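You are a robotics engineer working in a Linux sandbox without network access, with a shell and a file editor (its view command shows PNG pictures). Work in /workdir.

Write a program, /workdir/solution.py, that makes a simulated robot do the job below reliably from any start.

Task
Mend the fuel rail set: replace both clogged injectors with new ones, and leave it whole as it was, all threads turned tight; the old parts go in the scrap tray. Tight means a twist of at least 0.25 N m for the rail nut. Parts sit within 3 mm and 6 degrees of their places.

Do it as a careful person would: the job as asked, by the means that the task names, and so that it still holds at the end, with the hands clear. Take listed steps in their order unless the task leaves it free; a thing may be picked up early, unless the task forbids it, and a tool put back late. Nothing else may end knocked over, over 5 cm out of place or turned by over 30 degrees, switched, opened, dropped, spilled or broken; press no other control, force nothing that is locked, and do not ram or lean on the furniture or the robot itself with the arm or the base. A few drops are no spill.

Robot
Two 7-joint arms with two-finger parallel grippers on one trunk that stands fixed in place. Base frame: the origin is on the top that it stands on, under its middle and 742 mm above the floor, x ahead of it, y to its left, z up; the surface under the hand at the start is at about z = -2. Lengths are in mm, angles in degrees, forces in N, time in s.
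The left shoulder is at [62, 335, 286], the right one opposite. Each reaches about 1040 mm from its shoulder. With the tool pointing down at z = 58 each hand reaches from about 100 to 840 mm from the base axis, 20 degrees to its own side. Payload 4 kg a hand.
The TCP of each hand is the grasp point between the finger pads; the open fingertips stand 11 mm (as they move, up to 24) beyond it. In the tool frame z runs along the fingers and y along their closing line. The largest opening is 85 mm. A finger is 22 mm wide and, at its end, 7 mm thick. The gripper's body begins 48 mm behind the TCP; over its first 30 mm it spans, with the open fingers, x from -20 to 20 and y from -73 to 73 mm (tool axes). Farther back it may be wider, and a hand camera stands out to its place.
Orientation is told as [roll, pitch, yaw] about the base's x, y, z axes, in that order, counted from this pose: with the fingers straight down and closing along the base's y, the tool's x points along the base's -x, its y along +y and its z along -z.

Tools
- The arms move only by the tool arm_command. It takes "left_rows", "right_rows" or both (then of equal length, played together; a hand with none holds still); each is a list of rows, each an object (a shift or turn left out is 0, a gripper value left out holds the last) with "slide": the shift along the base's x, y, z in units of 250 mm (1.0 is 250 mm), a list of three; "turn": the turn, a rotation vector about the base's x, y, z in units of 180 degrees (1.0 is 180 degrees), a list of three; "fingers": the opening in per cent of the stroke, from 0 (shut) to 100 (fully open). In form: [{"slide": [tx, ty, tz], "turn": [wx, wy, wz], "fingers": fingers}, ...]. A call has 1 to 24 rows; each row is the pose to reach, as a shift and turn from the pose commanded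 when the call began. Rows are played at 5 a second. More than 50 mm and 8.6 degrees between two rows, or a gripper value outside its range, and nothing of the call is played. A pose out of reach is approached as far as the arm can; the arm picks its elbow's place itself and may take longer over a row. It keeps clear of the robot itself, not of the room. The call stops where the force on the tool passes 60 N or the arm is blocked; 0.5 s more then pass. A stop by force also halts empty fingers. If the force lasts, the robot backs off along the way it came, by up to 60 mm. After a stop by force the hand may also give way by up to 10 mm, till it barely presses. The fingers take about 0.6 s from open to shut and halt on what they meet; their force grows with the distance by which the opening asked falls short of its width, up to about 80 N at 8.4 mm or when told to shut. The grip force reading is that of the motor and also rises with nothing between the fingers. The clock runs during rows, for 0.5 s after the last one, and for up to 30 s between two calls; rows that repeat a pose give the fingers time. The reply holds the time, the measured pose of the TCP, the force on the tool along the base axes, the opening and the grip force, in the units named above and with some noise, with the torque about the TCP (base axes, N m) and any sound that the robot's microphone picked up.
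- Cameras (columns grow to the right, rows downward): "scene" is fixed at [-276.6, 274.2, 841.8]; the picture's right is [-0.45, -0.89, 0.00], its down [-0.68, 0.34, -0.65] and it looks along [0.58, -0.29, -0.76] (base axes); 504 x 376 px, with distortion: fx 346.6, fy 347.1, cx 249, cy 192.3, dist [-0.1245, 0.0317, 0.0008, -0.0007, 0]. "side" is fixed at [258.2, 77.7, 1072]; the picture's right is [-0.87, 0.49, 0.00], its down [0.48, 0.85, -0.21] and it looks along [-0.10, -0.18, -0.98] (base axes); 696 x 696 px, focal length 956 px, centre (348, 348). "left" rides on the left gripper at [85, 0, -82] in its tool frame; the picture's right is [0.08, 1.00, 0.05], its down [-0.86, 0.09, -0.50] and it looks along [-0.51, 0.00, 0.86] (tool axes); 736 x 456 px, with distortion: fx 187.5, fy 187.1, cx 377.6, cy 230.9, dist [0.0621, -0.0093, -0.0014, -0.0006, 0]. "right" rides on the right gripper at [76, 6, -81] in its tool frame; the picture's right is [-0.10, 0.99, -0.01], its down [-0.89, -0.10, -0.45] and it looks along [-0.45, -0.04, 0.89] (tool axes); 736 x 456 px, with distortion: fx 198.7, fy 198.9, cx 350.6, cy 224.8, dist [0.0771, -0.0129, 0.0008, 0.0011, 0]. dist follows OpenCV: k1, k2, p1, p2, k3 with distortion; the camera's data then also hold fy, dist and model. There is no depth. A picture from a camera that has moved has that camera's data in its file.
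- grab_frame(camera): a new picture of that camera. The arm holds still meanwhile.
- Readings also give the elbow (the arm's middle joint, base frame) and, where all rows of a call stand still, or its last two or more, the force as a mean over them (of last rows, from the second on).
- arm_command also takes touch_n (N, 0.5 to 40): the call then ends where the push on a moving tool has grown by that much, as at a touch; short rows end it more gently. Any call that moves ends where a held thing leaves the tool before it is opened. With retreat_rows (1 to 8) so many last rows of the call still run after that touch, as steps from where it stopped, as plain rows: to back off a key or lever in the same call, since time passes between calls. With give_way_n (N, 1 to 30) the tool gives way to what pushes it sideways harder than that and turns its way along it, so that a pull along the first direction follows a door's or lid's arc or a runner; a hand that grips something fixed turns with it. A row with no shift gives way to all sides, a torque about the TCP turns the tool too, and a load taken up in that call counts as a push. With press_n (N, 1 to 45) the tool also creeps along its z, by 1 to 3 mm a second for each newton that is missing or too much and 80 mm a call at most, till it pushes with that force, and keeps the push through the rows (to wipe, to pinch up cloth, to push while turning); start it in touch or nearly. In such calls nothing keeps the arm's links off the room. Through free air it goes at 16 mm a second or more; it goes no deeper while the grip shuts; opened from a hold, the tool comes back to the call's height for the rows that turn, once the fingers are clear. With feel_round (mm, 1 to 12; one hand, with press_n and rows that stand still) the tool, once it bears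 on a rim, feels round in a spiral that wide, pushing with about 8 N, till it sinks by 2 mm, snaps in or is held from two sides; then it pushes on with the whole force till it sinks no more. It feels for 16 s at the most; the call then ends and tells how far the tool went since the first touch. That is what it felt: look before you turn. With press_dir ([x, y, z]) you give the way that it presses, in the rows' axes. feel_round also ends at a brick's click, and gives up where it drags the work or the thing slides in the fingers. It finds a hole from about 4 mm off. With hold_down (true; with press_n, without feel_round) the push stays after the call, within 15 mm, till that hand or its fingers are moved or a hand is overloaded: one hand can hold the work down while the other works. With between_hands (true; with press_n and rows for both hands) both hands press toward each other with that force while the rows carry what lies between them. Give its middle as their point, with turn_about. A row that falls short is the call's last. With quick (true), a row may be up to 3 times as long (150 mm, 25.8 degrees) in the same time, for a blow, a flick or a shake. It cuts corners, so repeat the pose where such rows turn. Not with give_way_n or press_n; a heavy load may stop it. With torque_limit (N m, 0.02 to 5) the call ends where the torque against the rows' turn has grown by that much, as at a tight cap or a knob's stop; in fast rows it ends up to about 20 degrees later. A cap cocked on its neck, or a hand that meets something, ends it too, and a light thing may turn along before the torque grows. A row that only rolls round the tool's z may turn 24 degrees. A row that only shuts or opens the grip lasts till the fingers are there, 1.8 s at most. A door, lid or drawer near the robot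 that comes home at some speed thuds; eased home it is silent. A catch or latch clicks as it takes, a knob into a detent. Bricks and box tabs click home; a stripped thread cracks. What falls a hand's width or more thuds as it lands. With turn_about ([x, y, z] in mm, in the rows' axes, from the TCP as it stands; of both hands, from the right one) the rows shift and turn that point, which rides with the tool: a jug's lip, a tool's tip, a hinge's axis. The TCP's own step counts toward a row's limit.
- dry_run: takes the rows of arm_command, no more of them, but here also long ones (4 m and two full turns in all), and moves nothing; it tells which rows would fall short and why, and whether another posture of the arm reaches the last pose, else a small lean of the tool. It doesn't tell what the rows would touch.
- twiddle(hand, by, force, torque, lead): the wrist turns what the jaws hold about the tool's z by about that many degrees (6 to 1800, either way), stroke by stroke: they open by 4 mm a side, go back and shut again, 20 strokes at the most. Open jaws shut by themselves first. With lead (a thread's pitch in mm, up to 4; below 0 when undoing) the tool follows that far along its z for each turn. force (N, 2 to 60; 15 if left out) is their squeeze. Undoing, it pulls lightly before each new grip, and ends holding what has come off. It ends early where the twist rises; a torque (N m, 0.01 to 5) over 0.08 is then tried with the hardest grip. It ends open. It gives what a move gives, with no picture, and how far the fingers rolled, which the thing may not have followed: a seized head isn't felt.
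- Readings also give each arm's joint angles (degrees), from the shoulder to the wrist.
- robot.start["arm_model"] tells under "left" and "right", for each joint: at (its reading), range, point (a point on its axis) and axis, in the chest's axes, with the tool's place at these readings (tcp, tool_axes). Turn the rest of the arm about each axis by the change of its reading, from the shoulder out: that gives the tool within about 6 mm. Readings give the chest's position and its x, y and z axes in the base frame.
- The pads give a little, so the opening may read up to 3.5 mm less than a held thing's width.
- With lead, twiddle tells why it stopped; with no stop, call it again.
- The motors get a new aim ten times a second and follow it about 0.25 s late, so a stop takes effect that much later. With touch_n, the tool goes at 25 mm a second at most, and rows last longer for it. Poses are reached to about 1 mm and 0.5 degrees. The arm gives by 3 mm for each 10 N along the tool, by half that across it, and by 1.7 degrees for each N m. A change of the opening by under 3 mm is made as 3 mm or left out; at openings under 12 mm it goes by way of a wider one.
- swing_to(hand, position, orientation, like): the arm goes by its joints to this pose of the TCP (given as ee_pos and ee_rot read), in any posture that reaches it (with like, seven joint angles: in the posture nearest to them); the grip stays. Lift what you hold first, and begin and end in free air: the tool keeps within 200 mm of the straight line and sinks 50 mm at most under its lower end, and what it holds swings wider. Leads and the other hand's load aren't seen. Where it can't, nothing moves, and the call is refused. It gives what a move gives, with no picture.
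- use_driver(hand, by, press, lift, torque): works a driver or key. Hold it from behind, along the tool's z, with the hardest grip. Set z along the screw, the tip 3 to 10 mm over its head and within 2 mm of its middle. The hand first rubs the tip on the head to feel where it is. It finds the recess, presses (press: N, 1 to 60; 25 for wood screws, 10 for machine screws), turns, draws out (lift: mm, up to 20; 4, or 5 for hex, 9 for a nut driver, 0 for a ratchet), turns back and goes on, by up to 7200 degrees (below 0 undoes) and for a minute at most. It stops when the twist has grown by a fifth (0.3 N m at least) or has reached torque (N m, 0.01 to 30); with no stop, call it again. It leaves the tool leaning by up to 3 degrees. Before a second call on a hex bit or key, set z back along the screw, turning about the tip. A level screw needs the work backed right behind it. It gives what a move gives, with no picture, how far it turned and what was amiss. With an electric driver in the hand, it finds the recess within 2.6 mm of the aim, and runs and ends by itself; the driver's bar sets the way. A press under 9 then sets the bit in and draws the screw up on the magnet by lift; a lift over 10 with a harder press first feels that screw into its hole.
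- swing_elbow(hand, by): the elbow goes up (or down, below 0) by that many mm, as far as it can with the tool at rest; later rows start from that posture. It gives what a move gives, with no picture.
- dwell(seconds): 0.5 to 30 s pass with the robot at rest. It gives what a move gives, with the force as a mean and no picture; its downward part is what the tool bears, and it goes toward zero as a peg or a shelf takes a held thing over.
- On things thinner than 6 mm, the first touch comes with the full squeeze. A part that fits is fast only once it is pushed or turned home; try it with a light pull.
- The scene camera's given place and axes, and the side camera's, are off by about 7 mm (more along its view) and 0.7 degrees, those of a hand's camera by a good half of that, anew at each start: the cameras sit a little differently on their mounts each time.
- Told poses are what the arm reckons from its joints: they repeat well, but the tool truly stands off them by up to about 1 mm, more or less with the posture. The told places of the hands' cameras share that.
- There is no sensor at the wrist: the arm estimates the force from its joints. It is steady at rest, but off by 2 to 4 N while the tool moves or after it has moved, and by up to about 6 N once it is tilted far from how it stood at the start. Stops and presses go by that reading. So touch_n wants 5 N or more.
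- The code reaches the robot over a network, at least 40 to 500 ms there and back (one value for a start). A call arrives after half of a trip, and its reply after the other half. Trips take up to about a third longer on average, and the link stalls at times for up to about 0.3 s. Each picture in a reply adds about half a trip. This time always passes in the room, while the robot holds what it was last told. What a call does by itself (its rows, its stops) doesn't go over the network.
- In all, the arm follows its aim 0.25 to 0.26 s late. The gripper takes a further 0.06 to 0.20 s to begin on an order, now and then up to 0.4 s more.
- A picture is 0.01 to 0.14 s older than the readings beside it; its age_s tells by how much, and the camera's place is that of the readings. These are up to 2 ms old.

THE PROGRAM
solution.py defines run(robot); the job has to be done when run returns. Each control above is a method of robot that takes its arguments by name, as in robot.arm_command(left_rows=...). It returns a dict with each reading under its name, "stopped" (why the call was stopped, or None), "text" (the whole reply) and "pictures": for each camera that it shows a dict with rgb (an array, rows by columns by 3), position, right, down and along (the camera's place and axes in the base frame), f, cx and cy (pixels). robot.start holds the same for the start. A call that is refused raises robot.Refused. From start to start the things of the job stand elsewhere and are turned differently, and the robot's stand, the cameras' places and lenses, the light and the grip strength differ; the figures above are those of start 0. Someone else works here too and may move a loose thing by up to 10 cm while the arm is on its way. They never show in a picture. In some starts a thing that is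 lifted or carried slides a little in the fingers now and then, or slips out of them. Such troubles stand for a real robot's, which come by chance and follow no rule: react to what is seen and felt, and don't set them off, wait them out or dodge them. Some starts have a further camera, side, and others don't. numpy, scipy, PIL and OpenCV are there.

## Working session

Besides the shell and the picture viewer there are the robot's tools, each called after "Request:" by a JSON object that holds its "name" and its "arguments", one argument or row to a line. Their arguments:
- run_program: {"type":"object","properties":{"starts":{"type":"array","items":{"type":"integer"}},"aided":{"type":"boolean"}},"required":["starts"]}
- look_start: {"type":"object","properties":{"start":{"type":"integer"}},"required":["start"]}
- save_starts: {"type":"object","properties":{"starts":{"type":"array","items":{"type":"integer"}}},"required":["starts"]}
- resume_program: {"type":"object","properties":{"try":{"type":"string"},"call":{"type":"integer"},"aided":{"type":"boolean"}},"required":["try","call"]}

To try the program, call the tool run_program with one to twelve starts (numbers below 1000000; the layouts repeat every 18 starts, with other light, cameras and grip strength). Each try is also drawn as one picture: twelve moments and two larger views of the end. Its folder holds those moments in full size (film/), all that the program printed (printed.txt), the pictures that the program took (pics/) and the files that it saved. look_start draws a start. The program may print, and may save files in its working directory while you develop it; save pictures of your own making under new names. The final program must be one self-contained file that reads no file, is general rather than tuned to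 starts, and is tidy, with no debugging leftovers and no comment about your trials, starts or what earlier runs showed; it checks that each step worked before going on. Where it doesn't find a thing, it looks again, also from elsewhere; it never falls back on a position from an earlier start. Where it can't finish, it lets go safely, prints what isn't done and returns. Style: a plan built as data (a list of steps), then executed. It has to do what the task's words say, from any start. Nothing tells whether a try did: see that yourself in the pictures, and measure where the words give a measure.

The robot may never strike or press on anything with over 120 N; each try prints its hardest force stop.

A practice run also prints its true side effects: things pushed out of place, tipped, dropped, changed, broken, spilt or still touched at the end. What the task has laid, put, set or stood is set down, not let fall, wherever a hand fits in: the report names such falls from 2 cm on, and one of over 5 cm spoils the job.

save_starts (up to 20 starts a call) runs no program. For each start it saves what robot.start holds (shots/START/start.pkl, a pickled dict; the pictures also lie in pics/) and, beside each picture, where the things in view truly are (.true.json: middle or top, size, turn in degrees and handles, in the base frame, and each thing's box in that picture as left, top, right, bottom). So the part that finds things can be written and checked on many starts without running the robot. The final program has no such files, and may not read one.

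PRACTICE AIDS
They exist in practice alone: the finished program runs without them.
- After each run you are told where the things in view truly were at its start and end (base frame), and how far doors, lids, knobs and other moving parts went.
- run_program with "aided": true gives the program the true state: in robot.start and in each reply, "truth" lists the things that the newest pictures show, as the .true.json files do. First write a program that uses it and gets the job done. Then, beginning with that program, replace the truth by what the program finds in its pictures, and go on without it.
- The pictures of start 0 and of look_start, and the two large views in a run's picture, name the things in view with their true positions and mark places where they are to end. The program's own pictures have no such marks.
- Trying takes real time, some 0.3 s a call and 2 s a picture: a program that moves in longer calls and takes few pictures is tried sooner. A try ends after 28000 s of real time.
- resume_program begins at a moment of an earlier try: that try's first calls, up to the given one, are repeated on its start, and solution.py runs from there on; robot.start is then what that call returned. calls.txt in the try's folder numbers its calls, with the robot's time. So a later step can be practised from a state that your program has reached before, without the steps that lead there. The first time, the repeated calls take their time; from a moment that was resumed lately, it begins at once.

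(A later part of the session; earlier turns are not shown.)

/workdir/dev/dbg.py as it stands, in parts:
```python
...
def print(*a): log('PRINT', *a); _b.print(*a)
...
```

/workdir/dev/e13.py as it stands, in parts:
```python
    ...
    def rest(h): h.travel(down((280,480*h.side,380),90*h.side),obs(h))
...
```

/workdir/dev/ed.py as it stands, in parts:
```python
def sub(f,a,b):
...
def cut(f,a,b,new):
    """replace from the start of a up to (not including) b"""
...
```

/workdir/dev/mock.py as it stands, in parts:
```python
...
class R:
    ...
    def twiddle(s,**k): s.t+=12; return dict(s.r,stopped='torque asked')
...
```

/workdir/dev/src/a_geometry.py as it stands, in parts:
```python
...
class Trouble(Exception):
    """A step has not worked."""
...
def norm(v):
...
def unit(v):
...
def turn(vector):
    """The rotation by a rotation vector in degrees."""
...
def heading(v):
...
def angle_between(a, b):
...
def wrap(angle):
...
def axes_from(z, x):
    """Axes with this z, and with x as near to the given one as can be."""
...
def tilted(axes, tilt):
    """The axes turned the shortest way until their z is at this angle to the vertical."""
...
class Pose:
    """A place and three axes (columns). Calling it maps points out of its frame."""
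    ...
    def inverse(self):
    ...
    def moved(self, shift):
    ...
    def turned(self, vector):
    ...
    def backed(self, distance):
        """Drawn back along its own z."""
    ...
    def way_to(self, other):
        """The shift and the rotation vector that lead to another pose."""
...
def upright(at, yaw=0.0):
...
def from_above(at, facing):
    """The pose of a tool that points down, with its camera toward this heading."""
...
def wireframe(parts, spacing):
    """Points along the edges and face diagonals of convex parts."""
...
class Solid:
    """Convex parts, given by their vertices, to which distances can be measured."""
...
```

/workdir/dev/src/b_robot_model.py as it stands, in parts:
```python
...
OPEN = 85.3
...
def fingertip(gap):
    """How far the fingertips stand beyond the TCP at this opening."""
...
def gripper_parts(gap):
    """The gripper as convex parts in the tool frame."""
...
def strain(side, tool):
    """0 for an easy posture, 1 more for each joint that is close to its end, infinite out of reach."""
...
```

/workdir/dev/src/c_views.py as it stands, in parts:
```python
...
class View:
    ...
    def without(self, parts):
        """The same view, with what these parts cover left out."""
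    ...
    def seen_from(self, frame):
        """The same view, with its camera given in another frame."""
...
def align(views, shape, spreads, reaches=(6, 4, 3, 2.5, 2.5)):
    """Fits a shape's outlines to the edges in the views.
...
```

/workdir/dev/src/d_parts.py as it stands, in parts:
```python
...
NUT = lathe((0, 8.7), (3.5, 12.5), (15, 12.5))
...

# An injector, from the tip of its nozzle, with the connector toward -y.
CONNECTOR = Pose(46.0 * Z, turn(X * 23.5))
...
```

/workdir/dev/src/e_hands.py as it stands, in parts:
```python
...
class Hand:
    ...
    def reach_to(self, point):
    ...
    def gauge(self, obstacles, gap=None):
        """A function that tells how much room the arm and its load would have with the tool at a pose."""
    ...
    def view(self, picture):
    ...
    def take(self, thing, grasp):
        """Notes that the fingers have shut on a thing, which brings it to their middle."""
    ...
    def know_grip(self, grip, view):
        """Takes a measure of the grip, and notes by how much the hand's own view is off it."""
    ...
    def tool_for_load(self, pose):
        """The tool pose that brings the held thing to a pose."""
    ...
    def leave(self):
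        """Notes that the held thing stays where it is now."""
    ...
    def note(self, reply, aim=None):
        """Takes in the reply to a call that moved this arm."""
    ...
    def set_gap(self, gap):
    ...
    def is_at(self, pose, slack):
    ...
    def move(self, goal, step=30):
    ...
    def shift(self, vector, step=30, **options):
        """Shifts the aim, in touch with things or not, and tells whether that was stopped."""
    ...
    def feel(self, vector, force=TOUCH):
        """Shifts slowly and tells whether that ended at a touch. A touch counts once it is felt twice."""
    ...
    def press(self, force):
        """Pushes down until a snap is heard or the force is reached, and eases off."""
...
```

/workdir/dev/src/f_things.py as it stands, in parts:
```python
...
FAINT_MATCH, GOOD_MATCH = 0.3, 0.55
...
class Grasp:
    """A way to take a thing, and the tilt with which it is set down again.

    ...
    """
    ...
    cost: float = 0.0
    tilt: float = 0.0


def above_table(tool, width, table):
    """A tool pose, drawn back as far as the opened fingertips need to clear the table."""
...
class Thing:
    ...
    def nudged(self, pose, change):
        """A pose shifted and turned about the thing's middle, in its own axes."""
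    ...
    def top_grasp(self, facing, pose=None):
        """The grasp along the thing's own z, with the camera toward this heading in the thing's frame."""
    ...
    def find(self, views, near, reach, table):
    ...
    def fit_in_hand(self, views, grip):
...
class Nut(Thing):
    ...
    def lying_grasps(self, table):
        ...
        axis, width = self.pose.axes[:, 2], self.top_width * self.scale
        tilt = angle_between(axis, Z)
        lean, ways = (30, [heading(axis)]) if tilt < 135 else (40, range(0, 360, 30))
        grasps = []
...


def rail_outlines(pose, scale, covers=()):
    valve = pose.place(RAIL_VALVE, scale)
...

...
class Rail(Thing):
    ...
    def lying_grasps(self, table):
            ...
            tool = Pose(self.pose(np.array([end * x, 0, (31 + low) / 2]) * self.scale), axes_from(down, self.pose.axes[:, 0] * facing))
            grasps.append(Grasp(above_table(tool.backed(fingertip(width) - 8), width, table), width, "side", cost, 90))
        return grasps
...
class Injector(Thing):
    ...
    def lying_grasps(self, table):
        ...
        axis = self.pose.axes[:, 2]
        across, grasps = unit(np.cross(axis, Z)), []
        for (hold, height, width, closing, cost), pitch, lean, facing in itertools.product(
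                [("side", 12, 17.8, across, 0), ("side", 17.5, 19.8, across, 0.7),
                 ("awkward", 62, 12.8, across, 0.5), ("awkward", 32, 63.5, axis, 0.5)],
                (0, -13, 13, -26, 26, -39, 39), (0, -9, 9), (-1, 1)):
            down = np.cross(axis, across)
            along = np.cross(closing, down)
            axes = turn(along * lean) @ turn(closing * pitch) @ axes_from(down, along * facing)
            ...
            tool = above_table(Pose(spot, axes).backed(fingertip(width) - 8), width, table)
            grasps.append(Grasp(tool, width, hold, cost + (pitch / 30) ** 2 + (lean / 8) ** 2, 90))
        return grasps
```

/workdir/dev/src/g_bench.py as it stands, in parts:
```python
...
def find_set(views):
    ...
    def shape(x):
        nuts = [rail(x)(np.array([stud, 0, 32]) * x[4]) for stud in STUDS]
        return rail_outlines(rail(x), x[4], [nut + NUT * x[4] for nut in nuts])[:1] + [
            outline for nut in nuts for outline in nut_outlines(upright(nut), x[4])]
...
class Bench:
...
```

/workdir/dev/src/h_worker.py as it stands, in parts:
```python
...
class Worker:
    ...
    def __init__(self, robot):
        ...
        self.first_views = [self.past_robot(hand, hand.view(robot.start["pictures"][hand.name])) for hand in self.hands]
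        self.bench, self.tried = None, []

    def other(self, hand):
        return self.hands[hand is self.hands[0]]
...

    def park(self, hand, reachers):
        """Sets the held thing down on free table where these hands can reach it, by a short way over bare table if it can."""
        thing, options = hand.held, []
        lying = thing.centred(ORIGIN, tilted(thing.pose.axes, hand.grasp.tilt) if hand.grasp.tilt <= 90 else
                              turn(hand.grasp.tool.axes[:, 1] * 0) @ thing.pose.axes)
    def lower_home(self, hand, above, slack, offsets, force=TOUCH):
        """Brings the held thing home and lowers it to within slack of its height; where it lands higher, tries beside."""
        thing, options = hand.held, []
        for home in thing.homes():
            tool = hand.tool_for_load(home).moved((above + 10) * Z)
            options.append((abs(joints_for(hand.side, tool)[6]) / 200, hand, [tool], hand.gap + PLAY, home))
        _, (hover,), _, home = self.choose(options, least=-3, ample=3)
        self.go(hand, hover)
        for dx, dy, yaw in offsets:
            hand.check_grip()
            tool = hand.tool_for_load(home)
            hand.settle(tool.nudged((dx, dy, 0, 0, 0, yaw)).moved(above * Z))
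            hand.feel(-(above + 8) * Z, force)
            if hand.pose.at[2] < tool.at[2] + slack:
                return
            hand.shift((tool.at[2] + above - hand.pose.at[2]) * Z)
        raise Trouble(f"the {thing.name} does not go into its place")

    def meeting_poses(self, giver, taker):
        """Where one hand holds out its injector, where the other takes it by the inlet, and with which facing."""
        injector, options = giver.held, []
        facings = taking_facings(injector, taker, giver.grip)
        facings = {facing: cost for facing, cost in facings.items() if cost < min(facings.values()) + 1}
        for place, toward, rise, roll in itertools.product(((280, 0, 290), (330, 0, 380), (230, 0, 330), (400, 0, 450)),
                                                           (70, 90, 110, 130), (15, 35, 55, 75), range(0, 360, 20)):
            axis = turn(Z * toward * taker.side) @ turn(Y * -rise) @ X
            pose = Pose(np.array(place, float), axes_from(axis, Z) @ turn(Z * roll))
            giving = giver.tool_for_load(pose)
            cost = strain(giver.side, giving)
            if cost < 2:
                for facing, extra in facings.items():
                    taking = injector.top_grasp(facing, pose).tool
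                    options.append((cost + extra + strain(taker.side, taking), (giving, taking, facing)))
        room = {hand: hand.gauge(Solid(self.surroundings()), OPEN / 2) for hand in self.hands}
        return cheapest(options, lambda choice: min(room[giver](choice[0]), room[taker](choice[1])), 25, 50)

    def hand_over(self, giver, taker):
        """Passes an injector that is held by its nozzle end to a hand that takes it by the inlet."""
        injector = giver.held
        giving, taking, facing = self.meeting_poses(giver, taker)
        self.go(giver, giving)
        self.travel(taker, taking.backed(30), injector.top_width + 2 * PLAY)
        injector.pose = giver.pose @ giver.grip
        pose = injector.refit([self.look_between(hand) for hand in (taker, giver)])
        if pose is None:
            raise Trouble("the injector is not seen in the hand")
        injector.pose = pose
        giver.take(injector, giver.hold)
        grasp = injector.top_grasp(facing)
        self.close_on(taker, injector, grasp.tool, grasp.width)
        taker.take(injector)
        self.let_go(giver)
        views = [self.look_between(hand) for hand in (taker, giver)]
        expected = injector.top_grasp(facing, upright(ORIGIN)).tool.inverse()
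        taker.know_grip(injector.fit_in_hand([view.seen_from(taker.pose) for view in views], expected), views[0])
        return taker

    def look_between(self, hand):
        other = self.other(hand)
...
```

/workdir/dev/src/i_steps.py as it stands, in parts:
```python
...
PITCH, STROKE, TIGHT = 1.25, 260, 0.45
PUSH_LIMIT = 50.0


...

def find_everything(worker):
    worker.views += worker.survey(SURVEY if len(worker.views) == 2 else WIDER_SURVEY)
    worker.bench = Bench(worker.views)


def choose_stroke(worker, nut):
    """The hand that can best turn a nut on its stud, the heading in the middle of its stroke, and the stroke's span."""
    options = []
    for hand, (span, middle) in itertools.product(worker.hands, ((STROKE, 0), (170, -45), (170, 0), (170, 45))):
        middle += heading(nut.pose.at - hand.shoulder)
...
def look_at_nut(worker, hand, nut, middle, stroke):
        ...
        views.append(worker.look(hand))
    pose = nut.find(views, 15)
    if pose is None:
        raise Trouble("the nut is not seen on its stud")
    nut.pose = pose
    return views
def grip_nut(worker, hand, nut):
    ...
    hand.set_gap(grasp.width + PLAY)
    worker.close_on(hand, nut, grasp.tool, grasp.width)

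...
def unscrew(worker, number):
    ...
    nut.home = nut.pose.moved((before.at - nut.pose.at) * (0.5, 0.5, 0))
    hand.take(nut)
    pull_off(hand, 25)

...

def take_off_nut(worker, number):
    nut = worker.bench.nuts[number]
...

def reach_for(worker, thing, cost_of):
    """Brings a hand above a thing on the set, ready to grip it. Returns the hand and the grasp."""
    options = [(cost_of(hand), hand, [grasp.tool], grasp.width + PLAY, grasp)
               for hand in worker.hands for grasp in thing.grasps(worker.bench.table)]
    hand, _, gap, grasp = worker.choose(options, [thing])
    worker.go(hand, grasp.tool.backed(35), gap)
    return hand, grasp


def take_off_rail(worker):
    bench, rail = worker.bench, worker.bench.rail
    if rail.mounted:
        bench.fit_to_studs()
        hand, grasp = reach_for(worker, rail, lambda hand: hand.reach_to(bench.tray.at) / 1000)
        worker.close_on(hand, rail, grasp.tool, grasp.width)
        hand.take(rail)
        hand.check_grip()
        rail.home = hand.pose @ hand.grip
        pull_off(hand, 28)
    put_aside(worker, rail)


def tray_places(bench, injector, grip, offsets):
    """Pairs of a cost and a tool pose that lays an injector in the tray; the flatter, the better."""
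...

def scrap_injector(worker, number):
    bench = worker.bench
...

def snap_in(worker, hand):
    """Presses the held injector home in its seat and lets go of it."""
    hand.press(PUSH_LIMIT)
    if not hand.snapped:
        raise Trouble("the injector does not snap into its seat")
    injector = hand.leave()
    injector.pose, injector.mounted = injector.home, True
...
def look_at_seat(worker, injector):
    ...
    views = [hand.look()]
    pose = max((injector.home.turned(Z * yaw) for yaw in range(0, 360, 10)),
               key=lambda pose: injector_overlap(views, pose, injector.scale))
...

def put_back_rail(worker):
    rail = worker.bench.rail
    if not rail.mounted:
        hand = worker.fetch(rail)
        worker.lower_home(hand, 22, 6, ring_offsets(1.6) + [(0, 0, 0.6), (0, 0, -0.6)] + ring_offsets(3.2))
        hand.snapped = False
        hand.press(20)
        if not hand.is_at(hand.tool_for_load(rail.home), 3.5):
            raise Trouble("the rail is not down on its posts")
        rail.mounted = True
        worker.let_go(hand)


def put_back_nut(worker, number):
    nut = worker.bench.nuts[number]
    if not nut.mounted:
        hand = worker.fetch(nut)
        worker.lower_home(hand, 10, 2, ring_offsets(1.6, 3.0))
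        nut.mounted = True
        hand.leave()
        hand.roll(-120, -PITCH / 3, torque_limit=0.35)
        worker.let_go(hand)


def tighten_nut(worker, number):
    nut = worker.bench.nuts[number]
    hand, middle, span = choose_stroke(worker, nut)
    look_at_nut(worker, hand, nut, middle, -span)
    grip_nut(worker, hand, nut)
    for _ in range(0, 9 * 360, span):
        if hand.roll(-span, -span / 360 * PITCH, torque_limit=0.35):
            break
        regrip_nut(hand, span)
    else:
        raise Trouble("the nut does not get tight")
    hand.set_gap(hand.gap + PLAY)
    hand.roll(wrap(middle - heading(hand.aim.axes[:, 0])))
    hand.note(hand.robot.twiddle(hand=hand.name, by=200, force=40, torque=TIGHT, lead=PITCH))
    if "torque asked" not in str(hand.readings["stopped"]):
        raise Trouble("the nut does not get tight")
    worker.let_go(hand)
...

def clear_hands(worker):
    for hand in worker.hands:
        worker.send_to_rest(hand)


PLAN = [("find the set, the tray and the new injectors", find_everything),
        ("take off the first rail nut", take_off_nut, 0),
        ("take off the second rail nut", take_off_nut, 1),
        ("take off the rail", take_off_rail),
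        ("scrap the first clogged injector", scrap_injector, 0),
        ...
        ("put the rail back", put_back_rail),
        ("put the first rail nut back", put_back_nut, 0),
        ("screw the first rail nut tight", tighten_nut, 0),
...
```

```bash
cd /workdir/dev; python3 - <<'E'
from ed import *
H='h_worker.py'; F='f_things.py'
sub(F,'"""A way to take a thing, and the tilt with which it is set down again.','"""A way to take a thing. `laying` are the tool\'s axes for setting it down again, unless it then points down.')
sub(F,'    tilt: float = 0.0\n','    laying: np.ndarray = None\n')
cut(F,'        tilt = angle_between(axis, Z)\n        lean','def rail_outlines','''        lean, ways = (30, [heading(axis)]) if axis[2] > -0.7 else (40, range(0, 360, 30))
        grasps = []
        for way, facing in itertools.product(ways, (0, 180)):
            tool, leaning = from_above(self.middle(), way + facing), turn(Z * way) @ Y * lean
            grasps.append(Grasp(above_table(tool.turned(leaning).backed(fingertip(width) - 6), width, table), width,
                                "awkward", laying=tool.turned(-leaning).axes))
        return grasps


''')
sub(F,'"side", cost, 90))','"side", cost))')
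sub(F,'(lean / 8) ** 2, 90))','(lean / 8) ** 2, levelling @ axes))')
sub(F,'''        across, grasps = unit(np.cross(axis, Z)), []
''','''        across, grasps = unit(np.cross(axis, Z)), []
        down, levelling = np.cross(axis, across), tilted(self.pose.axes, 90) @ self.pose.axes.T
''')
sub(F,'            down = np.cross(axis, across)\n','')
cut(H,'    def park','    def lower_home','''    def park(self, hand, reachers):
        """Sets the held thing down where these hands can reach it, best after a short way over bare table."""
        thing, options = hand.held, []
        tool = Pose(ORIGIN, tilted(hand.aim.axes, 180) if hand.grasp.laying is None else hand.grasp.laying)
        tool = tool.moved(-thing.middle(tool @ hand.grip) * (1, 1, 0) - tool(np.vstack(hand.load))[:, 2].min() * Z)
        footprint, room_at = wireframe([tool(np.vstack(hand.load))], 30), self.bench.free_room([thing])
        for place in box(range(120, 640, 25), range(-450, 451, 25), (self.bench.table,)):
            if room_at(place[None]) > 35 and all(250 < user.reach_to(place) < 660 for user in reachers):
                way = norm(place - hand.aim.at) * (1 + 2 * np.mean(room_at(np.linspace(hand.aim.at, place)) < 5))
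                for yaw in range(0, 360, 15 if thing is self.bench.rail else 45):
                    room = room_at(upright(place, yaw)(footprint)).min()
                    if room > 15:
                        cost = way / 400 + abs(wrap(yaw)) / 400 + max(0, 3 - room / 20) ** 2
                        options.append((cost, hand, [upright(place, yaw) @ tool], hand.gap + PLAY))
        tool = self.choose(options, least=10, ample=40)[1][0]
        self.go(hand, tool.moved(22 * Z))
        hand.check_grip()
        if not hand.feel(-34 * Z) or hand.pose.at[2] > tool.at[2] + 15:
            raise Trouble(f"the {thing.name} did not come down on the table")
        self.let_go(hand)

''')
cut(H,'    def meeting_poses','','''    def meeting_poses(self, giver, taker):
        """Where one hand holds out its thing, where the other takes it by its top, and with which facing."""
        thing, options, room_at = giver.held, [], self.bench.free_room([giver.held])
        facings = taking_facings(thing, taker, giver.grip)
        facings = {facing: cost for facing, cost in facings.items() if cost < min(facings.values()) + 1}
        for place, toward, rise, roll in itertools.product(np.array(MEETING_PLACES, float), (70, 90, 110, 130),
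                                                           (15, 35, 55, 75), range(0, 360, 20)):
            axis = turn(Z * toward * taker.side) @ turn(Y * -rise) @ X
            pose = Pose(place, axes_from(axis, Z) @ turn(Z * roll))
            giving = giver.tool_for_load(pose)
            cost = strain(giver.side, giving) + (room_at(place[None])[0] < 30)
            if cost < 3:
                for facing, extra in facings.items():
                    taking = thing.top_grasp(facing, pose).tool
                    options.append((cost + extra + strain(taker.side, taking), (giving, taking, facing)))
        room = {hand: hand.gauge(Solid(self.surroundings()), OPEN / 2) for hand in self.hands}
        return cheapest(options, lambda choice: min(room[giver](choice[0]), room[taker](choice[1])), 25, 50)

    def hand_over(self, giver, taker):
        """Passes a thing that is held by its side to a hand that takes it by its top."""
        thing = giver.held
        giving, taking, facing = self.meeting_poses(giver, taker)
        self.go(giver, giving)
        self.travel(taker, taking.backed(30), thing.top_width + 2 * PLAY)
        views, expected = [self.look_between(hand) for hand in (taker, giver)], giver.pose @ giver.grip
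        thing.pose, match = max((thing.fit(views, expected.moved(-sunk * Z)) for sunk in (0, 5)), key=lambda fit: fit[1])
        if match < GOOD_MATCH - 0.1:
            self.park(giver, self.hands)
            raise Trouble(f"the {thing.name} did not lie in the hand as expected")
        giver.grip, grasp = giver.pose.inverse() @ thing.pose, thing.top_grasp(facing)
        self.close_on(taker, thing, grasp)
        taker.take(thing, grasp)
        self.let_go(giver)
        views = [self.look_between(hand) for hand in (taker, giver)]
        taker.know_grip(thing.fit_in_hand([view.seen_from(taker.pose) for view in views], taker.grip), views[0])
        return taker

    def look_between(self, hand):
        other = self.other(hand)
        return hand.look().without(other.pose.place(gripper_parts(other.gap)))

    def draw_back(self):
        """Takes the hands away from whatever they were at; an empty one lets go first."""
        for hand in sorted(self.hands, key=lambda hand: bool(hand.held)):
            if not hand.is_at(hand.rest, 10):
                if not hand.held:
                    hand.set_gap(min(hand.gap + PLAY / 2, OPEN))
                hand.shift(30 * (Z if hand.held else -hand.aim.axes[:, 2]), 6)
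''')
S='i_steps.py'
cut(S,'def find_everything','def choose_stroke','''def find_everything(worker):
    views = worker.first_views + worker.survey(SURVEY)
    try:
        worker.bench = Bench(views)
    except Trouble:
        worker.bench = Bench(views + worker.survey(WIDER_SURVEY))


''')
cut(S,'    pose = nut.find(views, 15)','    nut.pose = pose','''    pose, match = nut.find(views, nut.middle(), 0, worker.bench.table)
    if match < GOOD_MATCH - 0.1 or pose.axes[2, 2] < 0.7:
        raise Trouble("the nut is not seen on its stud")
''')
sub(S,'worker.close_on(hand, nut, grasp.tool, grasp.width)','worker.close_on(hand, nut, grasp)')
cut(S,'    hand.take(nut)\n','def take_off_nut','''    worker.lift(hand, nut, Grasp(hand.pose, hand.gap), 25)


def put_aside(worker, thing):
    worker.park(worker.fetch(thing), [thing.taker])


''')
cut(S,'def reach_for','def tray_places','''def reach_for(worker, thing, cost_of):
    """Brings a hand above a thing on the set, ready to pull it off; an arm pulls best close in. Returns the hand and the grasp."""
    options = [(cost_of(hand) + max(0, hand.reach_to(thing.pose.at) - 430) / 12, hand, [grasp.tool], grasp.width + PLAY, grasp)
               for hand in worker.hands for grasp in thing.grasps(worker.bench.table)]
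    hand, _, gap, grasp = worker.choose(options, [thing])
    worker.go(hand, grasp.tool.backed(45), gap)
    return hand, grasp


def take_off_rail(worker):
    bench, rail = worker.bench, worker.bench.rail
    if rail.mounted:
        bench.fit_to_studs()
        hand, grasp = reach_for(worker, rail, lambda hand: hand.reach_to(bench.tray.at) / 1000)
        worker.close_on(hand, rail, grasp)
        worker.lift(hand, rail, grasp)
    put_aside(worker, rail)


''')
cut(S,'def scrap_injector','def snap_in','''def tray_cost(bench, hand, injector, grip):
    return min([FAR_TRAY] + [cost + strain(hand.side, tool) for cost, tool in tray_places(bench, injector, grip, (0,))])


def pull_injector(worker, injector):
    grip = injector.top_grasp(0, upright(ORIGIN)).tool.inverse()
    costs = {hand: tray_cost(worker.bench, hand, injector, grip) + FAR_TRAY * (hand is injector.taker) for hand in worker.hands}
    hand, grasp = reach_for(worker, injector, costs.get)
    if Injector(injector.pose, injector.scale).overlap([hand.look()]) > 0.3:
        raise Trouble("the injector that was taken for clogged looks good")
    worker.close_on(hand, injector, grasp)
    worker.lift(hand, injector, grasp)


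def look_at_tray(worker, hand):
    """Finds the tray anew, and returns the view that shows it."""
    bench = worker.bench
    for distances in ((150, 190), FAR_LOOKS[1:]):
        views = worker.look_at(bench.tray.at, distances, [hand], count=1)
        found = find_tray(views, bench.table)
        if found and abs(found[1] - bench.tray_size).max() < 10:
            bench.tray = found[0]
            return views
    raise Trouble("the scrap tray is not in view")


def scrap_injector(worker, number):
    bench = worker.bench
    injector = bench.seated[bench.clogged_seats[number]]
    if injector.mounted:
        pull_injector(worker, injector)
    if injector.lost:
        worker.locate(injector)
        if bench.is_in_tray(injector):
            return
    hand = worker.holder_of(injector) or worker.pick_up(injector, lambda hand, *_: hand.reach_to(bench.tray.at) / 200)
    if tray_cost(bench, hand, injector, hand.grip) >= FAR_TRAY:
        worker.park(hand, worker.hands)
        hand = worker.pick_up(injector, lambda other, *_: FAR_TRAY * (other is hand))
    look_at_tray(worker, hand)
    tool = worker.choose([(cost, hand, [tool, tool.moved(40 * Z), tool.backed(35)], hand.gap + PLAY)
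                          for cost, tool in tray_places(bench, injector, hand.grip, (-24, 24, 0))], least=4, ample=12)[1][0]
    worker.go(hand, tool.moved(60 * Z))
    hand.move(tool.moved(20 * Z))
    if hand.feel(-22 * Z) and not hand.is_at(tool, 12):
        raise Trouble("the injector did not come down in the tray")
    worker.let_go(hand)
    others = [part for other in bench.seated if other is not injector for part in other.parts()]
    pose, match = injector.find([view.without(others) for view in look_at_tray(worker, hand)], injector.middle(), 50, bench.table)
    if match > FAINT_MATCH:
        injector.pose = pose
    if not bench.is_in_tray(injector):
        injector.lost = True
        raise Trouble("the injector does not lie in the tray")


''')
cut(S,'    pose = max((injector.home.turned','def put_back_rail','''    pose = max((injector.home.turned(Z * yaw) for yaw in range(0, 360, 10)), key=lambda pose: injector.overlap(views, pose))
    x = align(views, lambda x: injector.outlines(pose.nudged((x[0], x[1], 0, 0, 0, x[2])))[:1], (3, 3, 15))[0]
    if injector.overlap(views, pose.nudged((x[0], x[1], 0, 0, 0, x[2]))) < 0.5:
        raise Trouble("the new injector is not seen in its seat")
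    injector.pose = pose.turned(Z * x[2])


def fit_new_injector(worker, number):
    """Puts a new injector in, and again as long as its connector does not point like the others."""
    bench = worker.bench
    injector = bench.spares[number]
    injector.home = bench.seated[bench.clogged_seats[number]].home
    for slack in (2.5, 3.0, 4.0, 5.0):
        if not injector.mounted:
            snap_in(worker, worker.fetch(injector))
        look_at_seat(worker, injector)
        if abs(injector.pose.way_to(injector.home)[1][2]) < slack:
            return
        hand, grasp = reach_for(worker, injector, lambda hand: norm(hand.aim.at - injector.pose.at) / 300)
        worker.close_on(hand, injector, grasp)
        worker.lift(hand, injector, grasp, 18)
    raise Trouble("the injector's connector does not point the right way")


''')
cut(S,'def snap_in','    if not hand.snapped','''def snap_in(worker, hand):
    """Presses the held injector home in its seat and lets go of it."""
    hand.snapped = False
    worker.lower_home(hand, 19, 6, ring_offsets(2.2, 4.2), 15)
    hand.press(PUSH_LIMIT)
''')
sub(S,'PUSH_LIMIT = 50.0','PUSH_LIMIT = 50.0\nFAR_TRAY = 14.0')
cut(S,'def put_back_rail','def clear_hands','''def put_back_rail(worker):
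    rail = worker.bench.rail
    if not rail.mounted:
        hand = worker.fetch(rail)
        worker.lower_home(hand, 22, 6, ring_offsets(1.6) + [(0, 0, 0.6), (0, 0, -0.6)] + ring_offsets(3.2), 15)
        hand.snapped = False
        hand.press(20)
        if not hand.is_at(hand.tool_for_load(rail.home), 4.5):
            raise Trouble("the rail is not down on its posts")
        rail.mounted = True
        worker.let_go(hand)


def start_nut(worker, nut):
    """Sets a nut on its stud and turns it until the thread holds it."""
    hand = worker.fetch(nut)
    worker.lower_home(hand, 10, 2, ring_offsets(1.6, 3.0))
    nut.mounted = True
    hand.leave()
    hand.roll(-120, -PITCH / 3, torque_limit=0.35)
    worker.let_go(hand)


def screw_on_nut(worker, number):
    nut = worker.bench.nuts[number]
    if not nut.mounted:
        start_nut(worker, nut)
    hand, middle, span = choose_stroke(worker, nut)
    look_at_nut(worker, hand, nut, middle, -span)
    grip_nut(worker, hand, nut)
    grip = hand.pose.inverse() @ nut.pose
    for _ in range(0, 9 * 360, span):
        if hand.roll(-span, -span / 360 * PITCH, torque_limit=0.35):
            break
        regrip_nut(hand, span)
    else:
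        nut.mounted = False
        raise Trouble("the nut does not take its thread")
    nut.pose = hand.pose @ grip
    hand.set_gap(hand.gap + PLAY)
    hand.roll(wrap(middle - heading(hand.aim.axes[:, 0])))
    hand.note(hand.robot.twiddle(hand=hand.name, by=200, force=40, torque=TIGHT, lead=PITCH))
    if "torque asked" not in str(hand.readings["stopped"]):
        raise Trouble("the nut does not get tight")
    worker.let_go(hand)
    look_at_nut(worker, hand, nut, middle, span)
    if nut.pose.at[2] > nut.home.at[2] - 3:
        raise Trouble("the nut is not down on the rail")


''')
cut(S,'def clear_hands','PLAN =','''def clear_hands(worker):
    """Sets down whatever is still held and brings both hands to rest."""
    for hand in sorted(worker.hands, key=lambda hand: bool(hand.held)):
        if hand.held:
            worker.park(hand, [hand])
        worker.send_to_rest(hand)


''')
cut(S,'        ("put the first rail nut back"','','''        ("screw the first rail nut on tight", screw_on_nut, 0),
        ("screw the second rail nut on tight", screw_on_nut, 1),
        ("bring the hands clear", clear_hands)]
ATTEMPTS = 5


def carry_out(worker, title, step, *arguments):
    """Tries a step until it has worked, and tells whether it has. Each step takes up from the state that it finds."""
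    worker.tried.clear()
    for _ in range(ATTEMPTS):
        try:
            step(worker, *arguments)
            return True
        except worker.troubles as trouble:
            print(f"Trouble in the step '{title}': {trouble}.")
            with contextlib.suppress(*worker.troubles):
                worker.draw_back()
    return False


def run(robot):
    worker = Worker(robot)
    for number, step in enumerate(PLAN):
        if not carry_out(worker, *step):
            carry_out(worker, *PLAN[-1])
            print("Not done: " + "; ".join(title for title, *_ in PLAN[number:-1] or [step]) + ".")
            return
    print("The fuel rail set is mended.")
''')
sub(H,'        self.bench, self.tried = None, []\n','        self.bench, self.tried = None, []\n        self.troubles = Trouble, robot.Refused, ValueError\n')
sub('d_parts.py','# An injector, from','# An injector, from')
sub('g_bench.py','[nut + NUT * x[4] for nut in nuts]','[nut + NUT * x[4] for nut in nuts]')
E
grep -n "NUT_RIM\|NUT_HOLE\|BODY_MIDDLE\|injector_overlap\|\.hold\b\|refit\|pull_off\|Slip\|MAY_BE" src/*.py | cut -c1-150
```

```text
src/e_hands.py:104:        if grasp.hold == "top":
src/e_hands.py:117:        if self.grasp.hold == "top":
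src/h_worker.py:181:                cost = grasp.cost + cost_of(hand, grasp.hold, grasp.tool.inverse() @ thing.pose)
src/h_worker.py:211:            if cost_of(hand, hand.grasp.hold, hand.grip) >= DETOUR:
src/h_worker.py:213:            elif hand.grasp.hold == "side":
```

```bash
cd /workdir/dev; ls; wc -l src/*
```

```text
ba.py
base.py
cal0.py
common.py
dbg.py
e1.py
e10.py
e11.py
e12.py
e13.py
e2.py
e20.py
e3.py
e4.py
e5.py
e6.py
e7.py
e8.py
e9.py
ed.py
kin0.py
lay.py
lg.sh
lib.py
m0.py
m1.py
mall.sh
mk.sh
mock.py
mock_extra.py
mont.py
src
src_017
src_018
st.py
t1.py
t2.py
t3.py
t4.py
t5.py
t6.py
t7.py
truth.py
view.py
  168 src/a_geometry.py
   68 src/b_robot_model.py
  278 src/c_views.py
   44 src/d_parts.py
  337 src/e_hands.py
  300 src/f_things.py
  220 src/g_bench.py
  312 src/h_worker.py
  328 src/i_steps.py
 2055 total
```

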